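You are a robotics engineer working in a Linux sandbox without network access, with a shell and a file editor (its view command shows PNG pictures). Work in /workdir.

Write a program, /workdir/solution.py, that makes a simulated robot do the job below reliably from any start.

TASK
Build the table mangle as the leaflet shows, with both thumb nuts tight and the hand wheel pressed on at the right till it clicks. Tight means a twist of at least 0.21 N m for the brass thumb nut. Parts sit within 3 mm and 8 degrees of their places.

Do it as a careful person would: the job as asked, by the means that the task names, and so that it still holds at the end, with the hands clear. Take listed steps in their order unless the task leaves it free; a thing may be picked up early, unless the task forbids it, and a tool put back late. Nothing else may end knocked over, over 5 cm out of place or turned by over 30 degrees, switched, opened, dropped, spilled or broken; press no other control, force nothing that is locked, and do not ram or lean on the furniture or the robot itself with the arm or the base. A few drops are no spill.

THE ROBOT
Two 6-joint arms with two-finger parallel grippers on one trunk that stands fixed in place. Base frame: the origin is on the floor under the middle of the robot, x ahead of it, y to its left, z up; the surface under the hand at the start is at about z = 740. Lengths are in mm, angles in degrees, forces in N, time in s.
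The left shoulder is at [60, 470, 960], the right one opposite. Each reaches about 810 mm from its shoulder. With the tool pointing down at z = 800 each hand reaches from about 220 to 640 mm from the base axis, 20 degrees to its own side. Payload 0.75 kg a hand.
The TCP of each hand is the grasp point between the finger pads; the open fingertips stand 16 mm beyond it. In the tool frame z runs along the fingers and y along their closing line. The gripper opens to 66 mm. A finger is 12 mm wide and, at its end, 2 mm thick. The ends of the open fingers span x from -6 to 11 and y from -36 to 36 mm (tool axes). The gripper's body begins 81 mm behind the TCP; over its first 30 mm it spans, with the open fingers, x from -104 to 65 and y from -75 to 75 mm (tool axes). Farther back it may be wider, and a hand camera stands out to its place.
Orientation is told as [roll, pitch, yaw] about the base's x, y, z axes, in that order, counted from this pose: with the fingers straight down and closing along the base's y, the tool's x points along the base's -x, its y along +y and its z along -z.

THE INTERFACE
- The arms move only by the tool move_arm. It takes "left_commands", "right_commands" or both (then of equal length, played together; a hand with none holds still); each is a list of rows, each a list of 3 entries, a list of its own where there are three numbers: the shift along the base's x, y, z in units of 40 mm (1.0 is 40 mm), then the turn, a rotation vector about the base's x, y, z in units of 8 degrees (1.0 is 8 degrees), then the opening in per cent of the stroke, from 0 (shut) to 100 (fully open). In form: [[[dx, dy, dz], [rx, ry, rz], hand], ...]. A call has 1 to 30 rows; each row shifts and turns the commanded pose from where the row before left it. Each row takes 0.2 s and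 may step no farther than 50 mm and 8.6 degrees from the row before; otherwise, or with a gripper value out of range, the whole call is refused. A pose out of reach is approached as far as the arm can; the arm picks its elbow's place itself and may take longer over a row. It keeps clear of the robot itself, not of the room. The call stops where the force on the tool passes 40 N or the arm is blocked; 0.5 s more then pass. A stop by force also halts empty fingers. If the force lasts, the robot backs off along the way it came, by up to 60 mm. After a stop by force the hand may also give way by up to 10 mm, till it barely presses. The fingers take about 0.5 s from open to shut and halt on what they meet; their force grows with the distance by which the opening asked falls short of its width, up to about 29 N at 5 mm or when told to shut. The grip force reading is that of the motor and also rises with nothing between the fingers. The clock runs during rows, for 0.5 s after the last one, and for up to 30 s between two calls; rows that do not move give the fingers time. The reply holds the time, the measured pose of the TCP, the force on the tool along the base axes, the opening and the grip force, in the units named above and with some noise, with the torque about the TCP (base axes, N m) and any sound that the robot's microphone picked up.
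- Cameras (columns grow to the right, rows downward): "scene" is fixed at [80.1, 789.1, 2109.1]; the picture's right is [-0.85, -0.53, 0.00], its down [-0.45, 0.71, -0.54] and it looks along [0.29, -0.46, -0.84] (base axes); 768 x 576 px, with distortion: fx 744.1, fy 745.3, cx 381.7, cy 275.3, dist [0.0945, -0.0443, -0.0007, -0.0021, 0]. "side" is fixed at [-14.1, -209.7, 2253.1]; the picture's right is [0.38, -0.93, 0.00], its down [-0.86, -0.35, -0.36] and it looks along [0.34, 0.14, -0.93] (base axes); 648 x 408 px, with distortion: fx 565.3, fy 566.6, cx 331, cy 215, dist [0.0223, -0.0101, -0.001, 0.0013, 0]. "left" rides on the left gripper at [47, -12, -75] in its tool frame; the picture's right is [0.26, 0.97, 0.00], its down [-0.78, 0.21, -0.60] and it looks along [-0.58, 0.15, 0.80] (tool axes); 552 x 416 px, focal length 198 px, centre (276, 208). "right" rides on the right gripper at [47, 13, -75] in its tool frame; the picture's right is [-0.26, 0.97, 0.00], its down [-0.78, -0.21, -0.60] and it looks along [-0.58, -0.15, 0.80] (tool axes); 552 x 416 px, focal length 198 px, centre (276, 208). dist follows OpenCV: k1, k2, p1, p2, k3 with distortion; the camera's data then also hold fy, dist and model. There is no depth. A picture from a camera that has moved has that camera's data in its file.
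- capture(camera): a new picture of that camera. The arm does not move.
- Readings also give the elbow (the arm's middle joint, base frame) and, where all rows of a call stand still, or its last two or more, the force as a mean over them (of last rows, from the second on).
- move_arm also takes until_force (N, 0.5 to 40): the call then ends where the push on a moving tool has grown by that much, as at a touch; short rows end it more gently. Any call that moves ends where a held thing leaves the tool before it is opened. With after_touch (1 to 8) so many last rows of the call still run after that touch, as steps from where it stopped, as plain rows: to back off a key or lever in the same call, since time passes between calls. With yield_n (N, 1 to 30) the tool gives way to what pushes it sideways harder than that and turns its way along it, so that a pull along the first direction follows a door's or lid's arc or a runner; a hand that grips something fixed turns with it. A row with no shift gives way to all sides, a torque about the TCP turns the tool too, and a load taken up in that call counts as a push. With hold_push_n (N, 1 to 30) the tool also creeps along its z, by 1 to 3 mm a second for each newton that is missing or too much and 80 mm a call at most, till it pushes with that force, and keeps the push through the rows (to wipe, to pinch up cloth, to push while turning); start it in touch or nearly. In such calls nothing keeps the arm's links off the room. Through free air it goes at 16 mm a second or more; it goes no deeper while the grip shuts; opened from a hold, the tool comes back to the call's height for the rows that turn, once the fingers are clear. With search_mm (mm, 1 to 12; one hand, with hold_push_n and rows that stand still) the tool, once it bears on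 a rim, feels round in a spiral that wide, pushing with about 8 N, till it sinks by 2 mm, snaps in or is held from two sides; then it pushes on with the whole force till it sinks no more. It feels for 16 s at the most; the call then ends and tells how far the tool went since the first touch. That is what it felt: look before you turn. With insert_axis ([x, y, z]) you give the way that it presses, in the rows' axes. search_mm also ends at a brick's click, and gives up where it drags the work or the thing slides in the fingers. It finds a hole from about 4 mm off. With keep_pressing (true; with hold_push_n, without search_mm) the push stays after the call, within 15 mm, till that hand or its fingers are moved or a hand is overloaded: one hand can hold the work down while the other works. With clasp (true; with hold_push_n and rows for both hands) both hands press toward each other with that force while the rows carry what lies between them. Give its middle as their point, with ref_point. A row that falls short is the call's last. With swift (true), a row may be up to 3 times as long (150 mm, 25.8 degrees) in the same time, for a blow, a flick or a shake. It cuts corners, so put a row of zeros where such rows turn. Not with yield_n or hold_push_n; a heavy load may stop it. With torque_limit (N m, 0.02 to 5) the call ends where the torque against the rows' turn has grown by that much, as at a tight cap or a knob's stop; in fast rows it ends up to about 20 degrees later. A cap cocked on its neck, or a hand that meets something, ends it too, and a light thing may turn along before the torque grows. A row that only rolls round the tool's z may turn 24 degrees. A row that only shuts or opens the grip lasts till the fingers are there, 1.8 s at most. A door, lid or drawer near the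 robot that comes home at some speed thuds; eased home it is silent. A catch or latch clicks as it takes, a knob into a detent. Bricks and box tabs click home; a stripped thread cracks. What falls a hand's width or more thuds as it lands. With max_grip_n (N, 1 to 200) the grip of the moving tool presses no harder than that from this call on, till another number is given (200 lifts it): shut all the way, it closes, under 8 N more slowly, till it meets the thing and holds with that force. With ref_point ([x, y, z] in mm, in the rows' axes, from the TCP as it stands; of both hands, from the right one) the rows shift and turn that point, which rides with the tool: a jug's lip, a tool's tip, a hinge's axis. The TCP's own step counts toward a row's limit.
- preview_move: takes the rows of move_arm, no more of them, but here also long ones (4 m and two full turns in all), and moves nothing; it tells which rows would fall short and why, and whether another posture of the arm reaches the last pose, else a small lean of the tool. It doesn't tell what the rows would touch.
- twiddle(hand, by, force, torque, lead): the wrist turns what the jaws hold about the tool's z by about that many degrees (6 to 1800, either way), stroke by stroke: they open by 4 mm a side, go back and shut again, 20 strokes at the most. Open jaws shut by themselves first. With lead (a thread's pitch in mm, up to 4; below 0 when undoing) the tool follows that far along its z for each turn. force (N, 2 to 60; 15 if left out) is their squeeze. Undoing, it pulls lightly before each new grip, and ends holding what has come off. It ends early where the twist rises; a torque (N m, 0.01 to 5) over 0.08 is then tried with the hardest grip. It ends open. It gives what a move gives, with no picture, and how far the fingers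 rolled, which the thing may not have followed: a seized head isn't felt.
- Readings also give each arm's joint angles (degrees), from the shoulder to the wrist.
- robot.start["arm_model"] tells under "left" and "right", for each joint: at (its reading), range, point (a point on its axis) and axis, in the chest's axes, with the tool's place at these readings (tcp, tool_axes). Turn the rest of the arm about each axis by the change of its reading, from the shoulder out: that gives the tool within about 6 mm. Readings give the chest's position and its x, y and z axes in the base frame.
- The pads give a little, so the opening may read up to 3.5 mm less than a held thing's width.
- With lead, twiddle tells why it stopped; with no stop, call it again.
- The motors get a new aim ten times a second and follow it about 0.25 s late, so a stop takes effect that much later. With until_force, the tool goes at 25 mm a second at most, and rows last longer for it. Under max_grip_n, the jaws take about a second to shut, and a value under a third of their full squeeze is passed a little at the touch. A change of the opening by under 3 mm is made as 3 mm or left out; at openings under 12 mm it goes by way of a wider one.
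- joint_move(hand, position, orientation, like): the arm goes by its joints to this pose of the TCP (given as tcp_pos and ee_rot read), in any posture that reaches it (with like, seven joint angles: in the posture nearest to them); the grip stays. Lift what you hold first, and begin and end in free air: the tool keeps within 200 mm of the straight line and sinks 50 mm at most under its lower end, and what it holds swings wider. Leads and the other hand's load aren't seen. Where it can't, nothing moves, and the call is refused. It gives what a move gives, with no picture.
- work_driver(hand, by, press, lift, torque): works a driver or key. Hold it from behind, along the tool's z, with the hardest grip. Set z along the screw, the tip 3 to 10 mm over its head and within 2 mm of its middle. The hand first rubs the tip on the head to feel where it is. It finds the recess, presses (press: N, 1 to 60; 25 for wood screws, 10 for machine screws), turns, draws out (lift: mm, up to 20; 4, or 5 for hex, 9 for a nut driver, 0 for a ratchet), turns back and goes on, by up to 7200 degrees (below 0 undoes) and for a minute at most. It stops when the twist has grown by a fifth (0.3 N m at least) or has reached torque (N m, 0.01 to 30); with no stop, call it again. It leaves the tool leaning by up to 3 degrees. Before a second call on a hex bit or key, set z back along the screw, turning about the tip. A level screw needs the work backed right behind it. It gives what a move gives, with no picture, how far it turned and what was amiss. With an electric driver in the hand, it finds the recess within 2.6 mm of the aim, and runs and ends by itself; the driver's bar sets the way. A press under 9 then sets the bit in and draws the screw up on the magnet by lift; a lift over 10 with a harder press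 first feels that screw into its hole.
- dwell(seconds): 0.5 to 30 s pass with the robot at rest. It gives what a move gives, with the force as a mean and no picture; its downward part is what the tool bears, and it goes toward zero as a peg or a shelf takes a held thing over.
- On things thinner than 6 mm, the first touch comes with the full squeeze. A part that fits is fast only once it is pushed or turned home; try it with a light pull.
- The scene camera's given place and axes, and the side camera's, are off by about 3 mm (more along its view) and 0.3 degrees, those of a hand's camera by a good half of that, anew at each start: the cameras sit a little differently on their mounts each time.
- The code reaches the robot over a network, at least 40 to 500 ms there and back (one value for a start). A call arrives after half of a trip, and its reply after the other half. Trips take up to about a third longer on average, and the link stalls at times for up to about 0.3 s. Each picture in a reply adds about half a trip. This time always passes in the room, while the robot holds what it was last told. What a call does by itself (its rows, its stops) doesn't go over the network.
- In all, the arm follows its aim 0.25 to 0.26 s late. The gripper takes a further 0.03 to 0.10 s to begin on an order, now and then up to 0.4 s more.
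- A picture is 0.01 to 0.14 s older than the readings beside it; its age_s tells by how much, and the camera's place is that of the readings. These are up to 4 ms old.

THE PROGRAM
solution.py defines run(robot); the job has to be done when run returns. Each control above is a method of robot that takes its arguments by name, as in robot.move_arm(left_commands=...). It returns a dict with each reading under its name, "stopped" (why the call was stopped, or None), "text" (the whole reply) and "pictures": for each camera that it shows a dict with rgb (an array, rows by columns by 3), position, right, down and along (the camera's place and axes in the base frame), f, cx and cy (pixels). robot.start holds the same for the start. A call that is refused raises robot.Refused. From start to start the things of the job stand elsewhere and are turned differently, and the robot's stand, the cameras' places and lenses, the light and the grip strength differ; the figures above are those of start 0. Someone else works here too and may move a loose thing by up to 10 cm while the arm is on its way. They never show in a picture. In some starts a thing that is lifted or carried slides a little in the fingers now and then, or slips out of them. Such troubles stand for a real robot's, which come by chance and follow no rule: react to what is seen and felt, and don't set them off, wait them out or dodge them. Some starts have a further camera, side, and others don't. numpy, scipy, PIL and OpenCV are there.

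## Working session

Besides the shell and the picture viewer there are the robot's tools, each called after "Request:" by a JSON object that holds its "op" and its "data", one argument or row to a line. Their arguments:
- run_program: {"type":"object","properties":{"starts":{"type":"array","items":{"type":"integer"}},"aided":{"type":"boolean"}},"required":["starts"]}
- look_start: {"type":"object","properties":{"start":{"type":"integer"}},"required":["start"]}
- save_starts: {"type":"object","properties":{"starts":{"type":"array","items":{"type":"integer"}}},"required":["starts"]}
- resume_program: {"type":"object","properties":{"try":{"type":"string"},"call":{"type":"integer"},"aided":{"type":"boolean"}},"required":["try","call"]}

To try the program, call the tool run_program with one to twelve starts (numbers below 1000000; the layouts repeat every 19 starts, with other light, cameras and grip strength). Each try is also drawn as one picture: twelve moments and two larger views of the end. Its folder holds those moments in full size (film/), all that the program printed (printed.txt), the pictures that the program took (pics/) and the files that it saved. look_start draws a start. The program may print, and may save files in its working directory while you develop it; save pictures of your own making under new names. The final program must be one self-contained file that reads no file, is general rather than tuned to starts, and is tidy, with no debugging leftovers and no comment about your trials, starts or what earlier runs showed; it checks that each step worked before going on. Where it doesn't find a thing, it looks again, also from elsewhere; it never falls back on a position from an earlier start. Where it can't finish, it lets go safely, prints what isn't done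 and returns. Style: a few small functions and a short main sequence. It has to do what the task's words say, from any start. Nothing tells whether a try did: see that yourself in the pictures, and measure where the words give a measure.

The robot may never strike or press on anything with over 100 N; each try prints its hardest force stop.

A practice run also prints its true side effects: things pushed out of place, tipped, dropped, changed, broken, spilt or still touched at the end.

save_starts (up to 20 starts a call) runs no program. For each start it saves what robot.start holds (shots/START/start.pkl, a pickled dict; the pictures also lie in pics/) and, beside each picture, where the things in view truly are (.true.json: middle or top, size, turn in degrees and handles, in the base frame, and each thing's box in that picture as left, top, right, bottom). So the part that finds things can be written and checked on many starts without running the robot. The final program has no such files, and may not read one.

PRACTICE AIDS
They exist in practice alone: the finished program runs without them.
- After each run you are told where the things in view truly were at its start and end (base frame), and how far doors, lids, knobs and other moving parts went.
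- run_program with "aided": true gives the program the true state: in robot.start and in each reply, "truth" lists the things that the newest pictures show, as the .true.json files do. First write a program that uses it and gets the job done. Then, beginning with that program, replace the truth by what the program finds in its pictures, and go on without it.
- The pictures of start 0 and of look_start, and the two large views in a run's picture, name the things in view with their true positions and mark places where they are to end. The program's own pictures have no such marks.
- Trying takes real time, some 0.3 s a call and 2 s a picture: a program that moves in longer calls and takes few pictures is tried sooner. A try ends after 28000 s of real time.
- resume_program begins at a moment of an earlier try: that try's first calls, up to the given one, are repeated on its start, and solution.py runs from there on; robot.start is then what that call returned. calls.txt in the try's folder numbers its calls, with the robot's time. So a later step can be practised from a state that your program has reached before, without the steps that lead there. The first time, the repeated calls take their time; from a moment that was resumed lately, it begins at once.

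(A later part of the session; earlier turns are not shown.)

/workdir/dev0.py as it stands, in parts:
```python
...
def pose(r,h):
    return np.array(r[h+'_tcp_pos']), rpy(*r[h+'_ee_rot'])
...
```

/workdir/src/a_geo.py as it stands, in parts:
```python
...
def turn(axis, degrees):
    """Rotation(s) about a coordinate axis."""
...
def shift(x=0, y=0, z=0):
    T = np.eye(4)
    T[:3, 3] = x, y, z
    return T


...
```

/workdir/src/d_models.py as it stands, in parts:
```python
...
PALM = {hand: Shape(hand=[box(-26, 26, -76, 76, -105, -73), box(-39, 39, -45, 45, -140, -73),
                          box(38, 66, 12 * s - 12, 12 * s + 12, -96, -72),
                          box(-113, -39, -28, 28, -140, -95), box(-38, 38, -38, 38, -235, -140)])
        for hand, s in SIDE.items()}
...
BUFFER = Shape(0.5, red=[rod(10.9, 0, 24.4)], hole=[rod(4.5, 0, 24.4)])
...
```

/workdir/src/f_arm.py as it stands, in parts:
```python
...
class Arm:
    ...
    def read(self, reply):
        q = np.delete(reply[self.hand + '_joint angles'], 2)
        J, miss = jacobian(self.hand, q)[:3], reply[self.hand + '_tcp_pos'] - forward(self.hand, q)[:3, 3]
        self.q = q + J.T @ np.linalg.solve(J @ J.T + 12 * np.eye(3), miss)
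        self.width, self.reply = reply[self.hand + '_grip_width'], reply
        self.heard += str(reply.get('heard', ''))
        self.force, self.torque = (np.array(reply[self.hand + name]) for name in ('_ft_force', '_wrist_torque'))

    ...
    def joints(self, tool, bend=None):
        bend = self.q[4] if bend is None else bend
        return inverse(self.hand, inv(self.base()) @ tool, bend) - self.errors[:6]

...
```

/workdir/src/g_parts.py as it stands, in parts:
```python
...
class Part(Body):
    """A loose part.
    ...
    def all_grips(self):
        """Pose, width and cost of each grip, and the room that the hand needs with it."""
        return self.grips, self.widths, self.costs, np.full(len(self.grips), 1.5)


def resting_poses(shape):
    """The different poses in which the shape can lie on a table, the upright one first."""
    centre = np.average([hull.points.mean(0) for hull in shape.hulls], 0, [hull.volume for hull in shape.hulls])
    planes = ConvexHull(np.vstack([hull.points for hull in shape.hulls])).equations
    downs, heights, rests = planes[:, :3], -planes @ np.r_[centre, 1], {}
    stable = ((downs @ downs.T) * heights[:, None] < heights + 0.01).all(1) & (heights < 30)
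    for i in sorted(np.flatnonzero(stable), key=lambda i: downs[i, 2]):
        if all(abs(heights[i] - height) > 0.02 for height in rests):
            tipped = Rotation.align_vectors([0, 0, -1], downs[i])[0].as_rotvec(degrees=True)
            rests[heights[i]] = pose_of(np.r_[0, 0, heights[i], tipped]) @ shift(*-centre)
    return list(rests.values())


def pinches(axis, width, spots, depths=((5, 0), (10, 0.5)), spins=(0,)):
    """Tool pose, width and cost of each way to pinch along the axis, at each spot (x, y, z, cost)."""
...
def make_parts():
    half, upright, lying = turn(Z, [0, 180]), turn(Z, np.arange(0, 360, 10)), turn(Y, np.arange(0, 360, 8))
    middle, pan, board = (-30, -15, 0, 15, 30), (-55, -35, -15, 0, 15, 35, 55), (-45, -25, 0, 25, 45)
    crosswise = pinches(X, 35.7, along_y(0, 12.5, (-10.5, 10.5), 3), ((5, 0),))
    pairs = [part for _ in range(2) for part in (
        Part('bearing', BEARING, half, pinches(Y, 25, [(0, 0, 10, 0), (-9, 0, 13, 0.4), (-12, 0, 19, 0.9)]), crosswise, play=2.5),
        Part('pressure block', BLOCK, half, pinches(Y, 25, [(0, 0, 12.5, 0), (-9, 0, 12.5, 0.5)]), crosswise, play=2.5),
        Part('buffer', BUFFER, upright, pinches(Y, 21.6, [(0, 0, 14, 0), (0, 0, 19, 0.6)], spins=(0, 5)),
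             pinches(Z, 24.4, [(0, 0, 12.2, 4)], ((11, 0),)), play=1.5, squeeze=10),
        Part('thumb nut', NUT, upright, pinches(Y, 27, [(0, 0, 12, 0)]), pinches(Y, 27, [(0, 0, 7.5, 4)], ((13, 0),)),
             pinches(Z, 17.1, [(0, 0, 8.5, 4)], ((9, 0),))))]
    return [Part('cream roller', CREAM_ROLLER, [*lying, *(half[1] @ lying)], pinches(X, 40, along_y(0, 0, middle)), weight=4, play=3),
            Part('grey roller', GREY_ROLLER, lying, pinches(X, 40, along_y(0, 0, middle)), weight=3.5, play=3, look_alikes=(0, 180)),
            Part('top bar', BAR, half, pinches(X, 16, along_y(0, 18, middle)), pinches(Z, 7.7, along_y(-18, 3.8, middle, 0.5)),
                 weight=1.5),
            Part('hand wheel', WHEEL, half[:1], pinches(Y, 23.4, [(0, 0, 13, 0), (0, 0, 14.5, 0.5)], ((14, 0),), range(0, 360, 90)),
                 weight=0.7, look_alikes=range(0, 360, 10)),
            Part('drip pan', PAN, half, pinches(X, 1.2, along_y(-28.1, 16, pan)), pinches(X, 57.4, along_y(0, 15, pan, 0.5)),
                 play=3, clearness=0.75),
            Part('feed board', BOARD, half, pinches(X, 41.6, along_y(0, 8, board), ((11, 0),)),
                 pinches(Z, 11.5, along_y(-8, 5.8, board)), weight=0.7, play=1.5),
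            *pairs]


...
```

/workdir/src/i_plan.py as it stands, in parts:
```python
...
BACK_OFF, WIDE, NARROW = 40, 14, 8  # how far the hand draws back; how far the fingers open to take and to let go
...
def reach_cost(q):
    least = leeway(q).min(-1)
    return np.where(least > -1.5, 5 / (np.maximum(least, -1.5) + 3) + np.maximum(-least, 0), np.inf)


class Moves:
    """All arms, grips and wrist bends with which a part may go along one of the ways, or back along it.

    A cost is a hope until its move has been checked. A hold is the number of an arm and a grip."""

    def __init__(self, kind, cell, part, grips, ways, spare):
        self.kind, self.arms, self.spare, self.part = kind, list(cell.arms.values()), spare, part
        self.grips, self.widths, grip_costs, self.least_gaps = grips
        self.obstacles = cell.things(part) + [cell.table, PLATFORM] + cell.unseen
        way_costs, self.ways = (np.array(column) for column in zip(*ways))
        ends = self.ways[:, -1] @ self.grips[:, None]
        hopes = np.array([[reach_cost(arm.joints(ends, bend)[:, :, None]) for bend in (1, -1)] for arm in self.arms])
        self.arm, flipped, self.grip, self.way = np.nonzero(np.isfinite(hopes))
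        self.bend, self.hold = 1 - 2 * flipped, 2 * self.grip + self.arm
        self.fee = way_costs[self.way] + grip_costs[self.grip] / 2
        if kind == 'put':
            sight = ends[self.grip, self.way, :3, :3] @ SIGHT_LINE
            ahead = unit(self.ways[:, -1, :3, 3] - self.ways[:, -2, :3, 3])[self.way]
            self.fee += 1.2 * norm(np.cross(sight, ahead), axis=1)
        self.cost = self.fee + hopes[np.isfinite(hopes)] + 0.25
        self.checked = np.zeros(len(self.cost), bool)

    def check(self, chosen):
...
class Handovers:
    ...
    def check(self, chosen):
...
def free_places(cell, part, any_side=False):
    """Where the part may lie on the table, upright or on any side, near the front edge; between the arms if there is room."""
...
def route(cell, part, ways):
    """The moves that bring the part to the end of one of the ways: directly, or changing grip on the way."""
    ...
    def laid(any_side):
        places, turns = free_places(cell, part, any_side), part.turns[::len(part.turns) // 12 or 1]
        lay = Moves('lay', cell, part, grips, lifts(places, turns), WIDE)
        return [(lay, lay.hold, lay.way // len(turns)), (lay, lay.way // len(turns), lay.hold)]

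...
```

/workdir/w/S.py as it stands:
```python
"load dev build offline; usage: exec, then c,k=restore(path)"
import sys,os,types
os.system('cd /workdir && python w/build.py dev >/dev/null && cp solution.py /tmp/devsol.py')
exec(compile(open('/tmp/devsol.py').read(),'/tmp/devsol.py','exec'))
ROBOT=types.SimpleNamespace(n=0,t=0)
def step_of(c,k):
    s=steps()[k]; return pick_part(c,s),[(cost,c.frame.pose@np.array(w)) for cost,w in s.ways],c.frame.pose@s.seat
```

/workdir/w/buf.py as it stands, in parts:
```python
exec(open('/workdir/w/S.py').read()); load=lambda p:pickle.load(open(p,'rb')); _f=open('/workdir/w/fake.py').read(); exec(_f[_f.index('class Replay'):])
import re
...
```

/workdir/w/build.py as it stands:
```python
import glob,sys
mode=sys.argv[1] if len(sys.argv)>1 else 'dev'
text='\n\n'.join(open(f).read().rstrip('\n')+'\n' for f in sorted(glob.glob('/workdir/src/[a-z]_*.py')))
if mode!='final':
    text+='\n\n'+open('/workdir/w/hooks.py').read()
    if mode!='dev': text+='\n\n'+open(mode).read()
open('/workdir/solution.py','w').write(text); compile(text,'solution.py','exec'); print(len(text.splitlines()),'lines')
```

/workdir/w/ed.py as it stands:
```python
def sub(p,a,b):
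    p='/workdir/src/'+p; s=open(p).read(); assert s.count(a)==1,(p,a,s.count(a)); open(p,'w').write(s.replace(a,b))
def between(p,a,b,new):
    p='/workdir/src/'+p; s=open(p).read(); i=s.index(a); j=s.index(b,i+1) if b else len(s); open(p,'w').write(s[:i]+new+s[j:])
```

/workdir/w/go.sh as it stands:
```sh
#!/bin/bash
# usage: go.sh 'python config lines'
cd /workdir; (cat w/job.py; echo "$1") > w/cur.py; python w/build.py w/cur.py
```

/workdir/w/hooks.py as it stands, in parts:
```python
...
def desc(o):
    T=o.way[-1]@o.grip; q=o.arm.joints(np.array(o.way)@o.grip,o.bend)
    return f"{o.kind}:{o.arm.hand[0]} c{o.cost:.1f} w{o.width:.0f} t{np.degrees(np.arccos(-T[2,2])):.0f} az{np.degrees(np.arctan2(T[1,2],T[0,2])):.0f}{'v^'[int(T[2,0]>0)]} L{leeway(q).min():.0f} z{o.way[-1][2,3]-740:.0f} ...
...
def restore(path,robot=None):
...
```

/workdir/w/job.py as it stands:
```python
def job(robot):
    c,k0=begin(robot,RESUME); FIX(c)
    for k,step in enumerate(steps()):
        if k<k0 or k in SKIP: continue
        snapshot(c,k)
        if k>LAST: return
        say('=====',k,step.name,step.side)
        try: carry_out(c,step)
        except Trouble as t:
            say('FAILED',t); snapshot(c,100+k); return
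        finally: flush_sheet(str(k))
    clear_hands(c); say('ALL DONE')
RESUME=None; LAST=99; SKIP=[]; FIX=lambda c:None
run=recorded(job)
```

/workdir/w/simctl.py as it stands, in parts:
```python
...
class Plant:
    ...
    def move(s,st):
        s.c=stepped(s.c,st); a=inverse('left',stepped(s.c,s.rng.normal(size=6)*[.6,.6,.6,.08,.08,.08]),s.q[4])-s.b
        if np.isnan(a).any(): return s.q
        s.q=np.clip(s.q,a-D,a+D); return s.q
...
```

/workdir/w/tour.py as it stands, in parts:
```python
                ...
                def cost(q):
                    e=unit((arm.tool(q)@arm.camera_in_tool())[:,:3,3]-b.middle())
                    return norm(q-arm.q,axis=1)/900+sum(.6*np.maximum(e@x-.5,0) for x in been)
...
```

```bash
cd /workdir; cat > /tmp/t2.py <<'EOF'
exec(open('/workdir/w/S.py').read())
c,k=restore('/workdir/runs/053_start72/snap_7.pkl'); part,ways,seat=step_of(c,7)
for p in c.parts:
    if p.pose is not None and p.pose[0,3]>1500: p.pose=None
W=[(cost, np.array(way) @ T) for cost, way in ways for T in part.turns]; t=time.time()
m=Moves('put',c,part,part.all_grips(),W,NARROW); n=len(m.cost); m.check(np.arange(n)); ok=np.flatnonzero(np.isfinite(m.cost))
print(n,len(ok),collections.Counter(re.sub(r' L.*','',desc(m.move(j))) for j in ok[np.argsort(m.cost[ok])]) if (re:=__import__('re')) else 0,round(time.time()-t))
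print([np.round(r[2],2) for r in part.rests])
for s in (0,1):
    P=free_places(c,part,s); print(len(P),collections.Counter((int(p[0,3]),int(p[1,3])) for p in P).most_common(40))
EOF
timeout 500 python -u /tmp/t2.py | cut -c1-1200
```

```text
40220 1202 Counter({'put:l c4.4 w22 t84 az-5^': 8, 'put:r c4.9 w22 t66 az5^': 8, 'put:l c5.2 w22 t84 az-5^': 8, 'put:l c6.0 w22 t90 az-5v': 8, 'put:r c6.1 w22 t84 az5v': 8, 'put:r c6.1 w22 t84 az5^': 8, 'put:l c6.2 w22 t66 az-5^': 8, 'put:r c6.4 w22 t78 az5^': 8, 'put:r c6.4 w22 t72 az5^': 8, 'put:l c6.5 w22 t90 az-5^': 8, 'put:l c6.5 w22 t72 az-5v': 8, 'put:r c6.7 w22 t78 az5v': 8, 'put:r c6.8 w22 t72 az5v': 8, 'put:r c6.9 w22 t84 az5v': 8, 'put:r c7.0 w22 t78 az5v': 8, 'put:r c7.1 w22 t84 az5^': 8, 'put:r c7.2 w22 t78 az5^': 8, 'put:r c7.3 w22 t72 az5v': 8, 'put:r c7.4 w22 t78 az5v': 8, 'put:l c9.1 w22 t78 az0v': 8, 'put:l c2.9 w22 t66 az-5^': 4, 'put:l c3.0 w22 t72 az-5^': 4, 'put:l c3.1 w22 t78 az-5^': 4, 'put:l c3.2 w22 t66 az-5^': 4, 'put:l c3.2 w22 t72 az-5^': 4, 'put:l c3.3 w22 t72 az-5v': 4, 'put:l c3.3 w22 t78 az-5v': 4, 'put:l c3.4 w22 t78 az-5^': 4, 'put:l c3.4 w22 t72 az-5^': 4, 'put:l c3.4 w22 t66 az-5v': 4, 'put:l c3.4 w22 t66 az-5^': 4, 'put:r c3.5 w22 t72 az5^': 4, 'put:l c3.5 w22 t72 az-5v': 4, 'put:l c3.5 w22 t78 az-5v': 4, 'put:l c3.5 w22 t84 az-5v': 4, 'put:l c3.6 w22 t72 az-5^': 4, 'put:l c3.6 w22 t78 az-5^': 4, 'put:l c3.6 w22 t66 az-5^': 4, 'put:l c3.6 w22 t
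[array([0., 0., 1., 0.]), array([-1. ,  0.2,  0. , 10.8])]
16 [((392, 29), 1), ((391, 269), 1), ((442, 0), 1), ((442, 89), 1), ((417, -120), 1), ((392, 89), 1), ((441, 209), 1), ((442, 59), 1), ((441, 269), 1), ((416, 179), 1), ((392, 149), 1), ((416, 209), 1), ((442, 119), 1), ((392, 59), 1), ((392, -120), 1), ((391, 209), 1)]
120 [((417, -13), 1), ((446, 77), 1), ((429, 151), 1), ((453, 207), 1), ((399, 218), 1), ((425, 109), 1), ((428, 211), 1), ((421, 100), 1), ((431, 142), 1), ((442, 136), 1), ((406, 275), 1), ((430, 26), 1), ((395, 190), 1), ((381, 94), 1), ((381, 22), 1), ((454, 151), 1), ((429, 1), 1), ((404, 61), 1), ((412, 280), 1), ((446, 130), 1), ((442, 16), 1), ((388, -132), 1), ((396, -12), 1), ((380, 60), 1), ((449, 68), 1), ((402, 185), 1), ((396, 17), 1), ((428, 241), 1), ((425, 169), 1), ((399, 199), 1), ((441, 209), 1), ((424, 229), 1), ((409, 199), 1), ((421, -12), 1), ((399, 98), 1), ((387, 130), 1), ((396, 137), 1), ((384, 8), 1), ((420, 190), 1), ((431, 65), 1)]
```

```bash
cd /workdir; cat > /tmp/e1.py <<'EOF'
exec(open('/workdir/w/ed.py').read())
sub('i_plan.py','''        hopes = np.array([[reach_cost(arm.joints(ends, bend)[:, :, None]) for bend in (1, -1)] for arm in self.arms])
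        self.arm, flipped, self.grip, self.way = np.nonzero(np.isfinite(hopes))
        self.bend, self.hold = 1 - 2 * flipped, 2 * self.grip + self.arm
''','''        grip, way = np.nonzero(lowest(PALM['left'], ends) > cell.table.pose[2, 3])
        hopes = np.array([[reach_cost(arm.joints(ends[grip, way], bend)[:, None]) for bend in (1, -1)] for arm in self.arms])
        self.arm, flipped, i = np.nonzero(np.isfinite(hopes))
        self.grip, self.way, self.bend, self.hold = grip[i], way[i], 1 - 2 * flipped, 2 * grip[i] + self.arm
''')
sub('i_plan.py','''class Moves:
''','''def lowest(shape, poses):
    """Height of the lowest corner of a shape that is made of boxes, at each of the poses."""
    up = poses[..., 2, :3]
    return poses[..., 2, 3] + (up @ (shape.high + shape.low).T - abs(up) @ (shape.high - shape.low).T).min(-1) / 2


class Moves:
''')
EOF
python /tmp/e1.py; cat > /tmp/t2.py <<'EOF'
exec(open('/workdir/w/S.py').read())
c,k=restore('/workdir/runs/053_start72/snap_7.pkl'); part,ways,seat=step_of(c,7)
for p in c.parts:
    if p.pose is not None and p.pose[0,3]>1500: p.pose=None
_ch=cheapest
def cheapest(start,chain,limit):
    t=time.time(); r=_ch(start,chain,limit); print('  ',round(r[0],1),[(len(T.cost),int(T.checked.sum()),int((T.checked&np.isfinite(T.cost)).sum())) for T,_,_ in chain],round(time.time()-t)); return r
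for yaw in map(int,sys.argv[1:]):
    part.pose=shift(598,-57,751.6)@turn(Z,yaw)@turn(Y,90)@shift(z=-12.2); t=time.time()
    try: print(yaw,' | '.join(desc(m) for m in route(c,part,ways)),round(time.time()-t))
    except Trouble as e: print(yaw,e,round(time.time()-t))
EOF
timeout 400 python -u /tmp/t2.py 15 105
```

```text
   inf [(1222, 10, 0), (40220, 34, 0)] 0
   inf [(1222, 10, 0), (84728, 0, 0), (84728, 0, 0), (40220, 34, 0)] 0
   inf [(1222, 1222, 138), (382598, 15948, 68), (382598, 15948, 68), (40220, 9098, 148)] 8
   inf [(1222, 1222, 138), (391786, 33390, 0), (391786, 33390, 0), (391786, 33390, 0), (391786, 33390, 0), (40220, 18162, 396)] 11
   inf [(1222, 1222, 138), (387588, 35673, 544), (387588, 35673, 544), (387588, 35673, 544), (387588, 35673, 544), (387588, 35673, 544), (387588, 35673, 544), (40220, 24151, 756)] 13
15 no way to bring the buffer to its place 35
   inf [(1842, 1290, 600), (40220, 6532, 0)] 4
   inf [(1842, 1290, 600), (84448, 0, 0), (84448, 0, 0), (40220, 6532, 0)] 0
   inf [(1842, 1842, 600), (396022, 55162, 15713), (396022, 55162, 15713), (40220, 40220, 1202)] 50
   inf [(1842, 1842, 600), (389172, 196363, 26105), (389172, 196363, 26105), (389172, 196363, 26105), (389172, 196363, 26105), (40220, 40220, 1202)] 62
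   inf [(1842, 1842, 600), (386834, 248732, 30004), (386834, 248732, 30004), (386834, 248732, 30004), (386834, 248732, 30004), (386834, 248732, 30004), (386834, 248732, 30004), (40220, 40220, 1202)] 74
105 no way to bring the buffer to its place 194
```

```bash
cd /workdir; grep -n "^def rod" -A8 src/c_shape.py; cat > /tmp/e1.py <<'EOF'
exec(open('/workdir/w/ed.py').read())
sub('g_parts.py',"key=lambda i: downs[i, 2]):","key=lambda i: downs[i] @ [-0.01, 0, 1]):")
sub('g_parts.py',"Part('buffer', BUFFER, upright, pinches(Y, 21.6, [(0, 0, 14, 0), (0, 0, 19, 0.6)], spins=(0, 5)),","Part('buffer', BUFFER, [*upright, *(upright @ shift(z=24.4) @ turn(Y, 180))],\n             pinches(Y, 21.6, [(0, 0, 14, 0), (0, 0, 19, 0.6)], spins=(0, 5)),")
EOF
python /tmp/e1.py
```

```text
8:def rod(radius, z0, z1, x=0, y=0, tip=None, sides=20):
9-    """Upright cylinder, or cone that narrows to the radius tip."""
10-    a = np.linspace(0, 2 * np.pi, sides, endpoint=False)
11-    ring = np.c_[np.cos(a), np.sin(a), 0 * a] * (1 + 3.3 / sides ** 2)
12-    return np.vstack([ring * radius + [x, y, z0], ring * (tip or radius) + [x, y, z1]])
13-
14-
15-def axle(radius, y0, y1, tip=None):
16-    return rod(radius, y0, y1, tip=tip)[:, [0, 2, 1]]
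```

```bash
cd /workdir; cat > /tmp/e1.py <<'EOF'
exec(open('/workdir/w/ed.py').read())
sub('c_shape.py',"a = np.linspace(0, 2 * np.pi, sides, endpoint=False)","a = (np.arange(sides) + 0.5) * 2 * np.pi / sides")
sub('i_plan.py',"part.turns[::len(part.turns) // 12 or 1]","part.turns[::3 if len(part.turns) > 2 else 1]")
EOF
python /tmp/e1.py; timeout 500 python -u /tmp/t2.py 15 105 60 150
```

```text
   7.7 [(2636, 2076, 198), (79410, 3939, 32)] 3
   inf [(2636, 2456, 282), (162440, 760, 522), (162440, 760, 522), (79410, 4319, 32)] 2
15 take:r c3.6 w22 t24 az26v L1 z12 | put:r c4.1 w22 t66 az5^ L-0 z142 6
   inf [(3772, 3744, 1200), (79410, 14309, 0)] 8
   inf [(3772, 3772, 1200), (161718, 160, 110), (161718, 160, 110), (79410, 14389, 0)] 0
   13.9 [(3772, 3772, 1200), (718456, 18128, 9704), (718456, 18128, 9704), (79410, 23453, 64)] 18
105 take:r c3.2 w24 t52 az15v L9 z12 | lay:r c2.9 w24 t12 az50v L17 z12 | lay:l c1.9 w22 t19 az-55v L21 z12 | put:l c3.0 w22 t72 az-5^ L4 z142 30
   8.2 [(2638, 2090, 186), (79410, 3939, 32)] 3
   inf [(2638, 2638, 250), (164894, 2110, 1298), (164894, 2110, 1298), (79410, 4994, 32)] 3
60 take:r c2.1 w22 t36 az60^ L7 z12 | put:r c6.0 w22 t54 az30v L11 z154 7
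   inf [(3776, 3748, 1104), (79410, 14309, 0)] 7
   inf [(3776, 3776, 1104), (163406, 160, 118), (163406, 160, 118), (79410, 14389, 0)] 0
   14.0 [(3776, 3776, 1104), (734248, 18128, 9529), (734248, 18128, 9529), (79410, 23453, 68)] 19
150 take:r c3.2 w24 t48 az60v L9 z12 | lay:r c2.9 w24 t12 az90^ L16 z12 | lay:l c1.8 w22 t13 az-22v L16 z12 | put:l c3.1 w22 t78 az-5^ L3 z142 29
```

```bash
cd /workdir; w/go.sh ""; (timeout 560 python w/pl.py 5 3 > /tmp/p5.txt 2>&1 & timeout 560 python w/pl.py 1 8 > /tmp/p15.txt 2>&1; wait); cat /tmp/p5.txt /tmp/p15.txt | grep -v ^make | sed -E 's/ c[0-9.]+ w[0-9]+//g; s/ +/ /g' | cut -c1-170; w/go.sh ""
```

```text
2209 lines
== layout 5
drip pan 4.1s take:r t54 az93v L29 | pass:r t86 az46v L16 >pass:l t28 az3v L14 | put:l t27 az-28^ L11 s12
bearing 2.7s take:l t54 az31v L19 | lay:l t36 az60^ L32 | lay:l t18 az60v L38 | put:l t72 az0^ L-0 s75
bearing 1.0s take:l t54 az-33v L18 | put:l t54 az0v L17 s0
grey roller 25.6s take:l t27 az-20^ L12 | put:l t65 az-13^ L12 s0
cream roller 29.3s take:l t22 az-49^ L22 | put:l t40 az-29^ L20 s0
pressure block 1.8s take:l t36 az-34^ L15 | lay:l t54 az40v L26 | lay:l t18 az40v L32 | put:l t72 az0^ L-0 s20
pressure block 0.8s take:l t24 az-20^ L21 | put:l t24 az0^ L19 s10
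buffer 7.7s take:l t54 az-75v L13 | put:l t54 az-25v L11 s12
buffer 2.6s take:l t30 az-83^ L21 | put:l t30 az0^ L23 s0
top bar 0.4s take:l t54 az-85v L18 | put:l t55 az-83v L8 s5
thumb nut 3.4s take:r t12 az24v L19 | lay:r t12 az60v L21 | lay:l t54 az-30v L19 | put:l t54 az-40v L-1 s0
thumb nut 4.0s take:r t24 az54v L23 | lay:r t24 az60v L20 | lay:l t30 az-90^ L18 | put:l t30 az-60^ L27 s0
feed board 3.1s take:l t0 az-92v L26 | pass:l t50 az-1v L32 >pass:r t106 az75v L26 | put:r t84 az42^ L1 s1
hand wheel 0.2s take:r t36 az24v L11 | put:r t73 az58^ L5 s0
== layout 3
drip pan 10.3s take:r t54 az99v L27 | pass:r t86 az46v L33 >pass:l t28 az3v L37 | put:l t27 az-28^ L16 s12
bearing 0.7s take:l t48 az3^ L30 | put:l t48 az0^ L2 s0
bearing 1.6s take:l t48 az14^ L31 | put:l t48 az0^ L17 s0
grey roller 17.7s take:l t23 az-18^ L19 | put:l t61 az-14^ L14 s0
cream roller 19.1s take:l t18 az-64^ L25 | put:l t40 az-29^ L13 s0
pressure block 0.4s take:l t48 az1v L12 | put:l t48 az0v L1 s10
pressure block 1.4s take:l t30 az4^ L22 | put:l t30 az0^ L29 s10
buffer 4.6s take:r t54 az68v L22 | put:r t54 az5v L9 s0
buffer 2.8s take:l t30 az-41^ L14 | put:l t30 az0^ L29 s0
top bar 0.3s take:l t42 az-90v L27 | put:l t42 az-90v L14 s0
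thumb nut 1.0s take:r t54 az60v L27 | put:r t54 az30v L19 s0
thumb nut 5.1s take:r t18 az30v L14 | lay:r t18 az90v L27 | lay:l t30 az-90^ L20 | put:l t30 az10^ L36 s0
feed board 5.0s take:l t0 az93^ L21 | pass:l t21 az-15v L34 >pass:r t104 az33v L24 | put:r t90 az48v L2 s8
hand wheel 0.3s take:r t24 az9^ L14 | put:r t75 az71v L8 s0
== layout 1
drip pan 12.0s take:r t54 az73v L30 | lay:r t54 az90v L29 | lay:l t24 az-90^ L4 | put:l t33 az-48^ L2 s12
bearing 1.0s take:l t48 az20^ L32 | put:l t48 az0^ L13 s0
bearing 1.5s take:l t54 az11v L22 | put:l t54 az0v L17 s0
grey roller 14.8s take:l t21 az11^ L15 | put:l t36 az-10^ L16 s0
cream roller 10.7s take:l t18 az-62^ L22 | put:l t36 az-32^ L14 s0
pressure block 0.8s take:l t54 az-35v L13 | put:l t54 az0v L18 s10
pressure block 1.4s take:l t18 az-18^ L19 | put:l t18 az0^ L16 s10
buffer 2.9s take:l t36 az-62^ L13 | put:l t36 az0^ L12 s0
buffer 3.4s take:l t30 az-90^ L22 | put:l t30 az0^ L25 s0
top bar 0.4s take:l t24 az-91^ L30 | put:l t24 az-90^ L9 s0
thumb nut 4.9s take:r t12 az35v L21 | lay:r t12 az60v L25 | lay:l t36 az-90^ L19 | put:l t36 az-20^ L11 s0
thumb nut 4.6s take:r t54 az10v L15 | lay:r t54 az90v L19 | lay:l t30 az-120^ L24 | put:l t30 az-60^ L41 s0
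feed board 4.5s take:l t0 az-81v L21 | pass:l t29 az-8v L39 >pass:r t85 az92^ L44 | put:r t85 az48v L1 s1
hand wheel 0.3s take:r t24 az-13^ L17 | put:r t75 az71v L4 s0
== layout 8
drip pan 2.6s take:r t54 az78v L31 | lay:r t54 az90v L4 | lay:l t12 az90v L29 | put:l t14 az-57v L11 s4
bearing 0.7s take:l t54 az20v L16 | put:l t54 az0v L1 s0
bearing 1.6s take:l t48 az-9^ L16 | put:l t48 az0^ L17 s0
grey roller 10.7s take:l t21 az-0v L19 | put:l t52 az-8v L17 s0
cream roller 19.8s take:l t18 az-61^ L25 | put:l t40 az-29^ L13 s0
pressure block 0.3s take:l t54 az-11v L14 | put:l t54 az0v L7 s10
pressure block 1.4s take:l t30 az17^ L17 | put:l t30 az0^ L29 s10
buffer 5.5s take:r t54 az12v L14 | put:r t54 az5v L9 s0
buffer 2.3s take:l t30 az-90^ L21 | put:l t30 az0^ L29 s0
top bar 0.3s take:l t42 az86v L26 | put:l t42 az-90v L14 s0
thumb nut 1.0s take:r t54 az64v L24 | put:r t54 az30v L19 s0
thumb nut 5.1s take:r t54 az55v L13 | lay:r t54 az90v L25 | lay:l t30 az-90^ L20 | put:l t30 az10^ L36 s0
feed board 4.7s take:l t0 az92v L22 | pass:l t42 az4v L44 >pass:r t102 az81^ L32 | put:r t90 az54^ L2 s8
hand wheel 0.3s take:r t24 az-23^ L18 | put:r t75 az71v L8 s0
2209 lines
```

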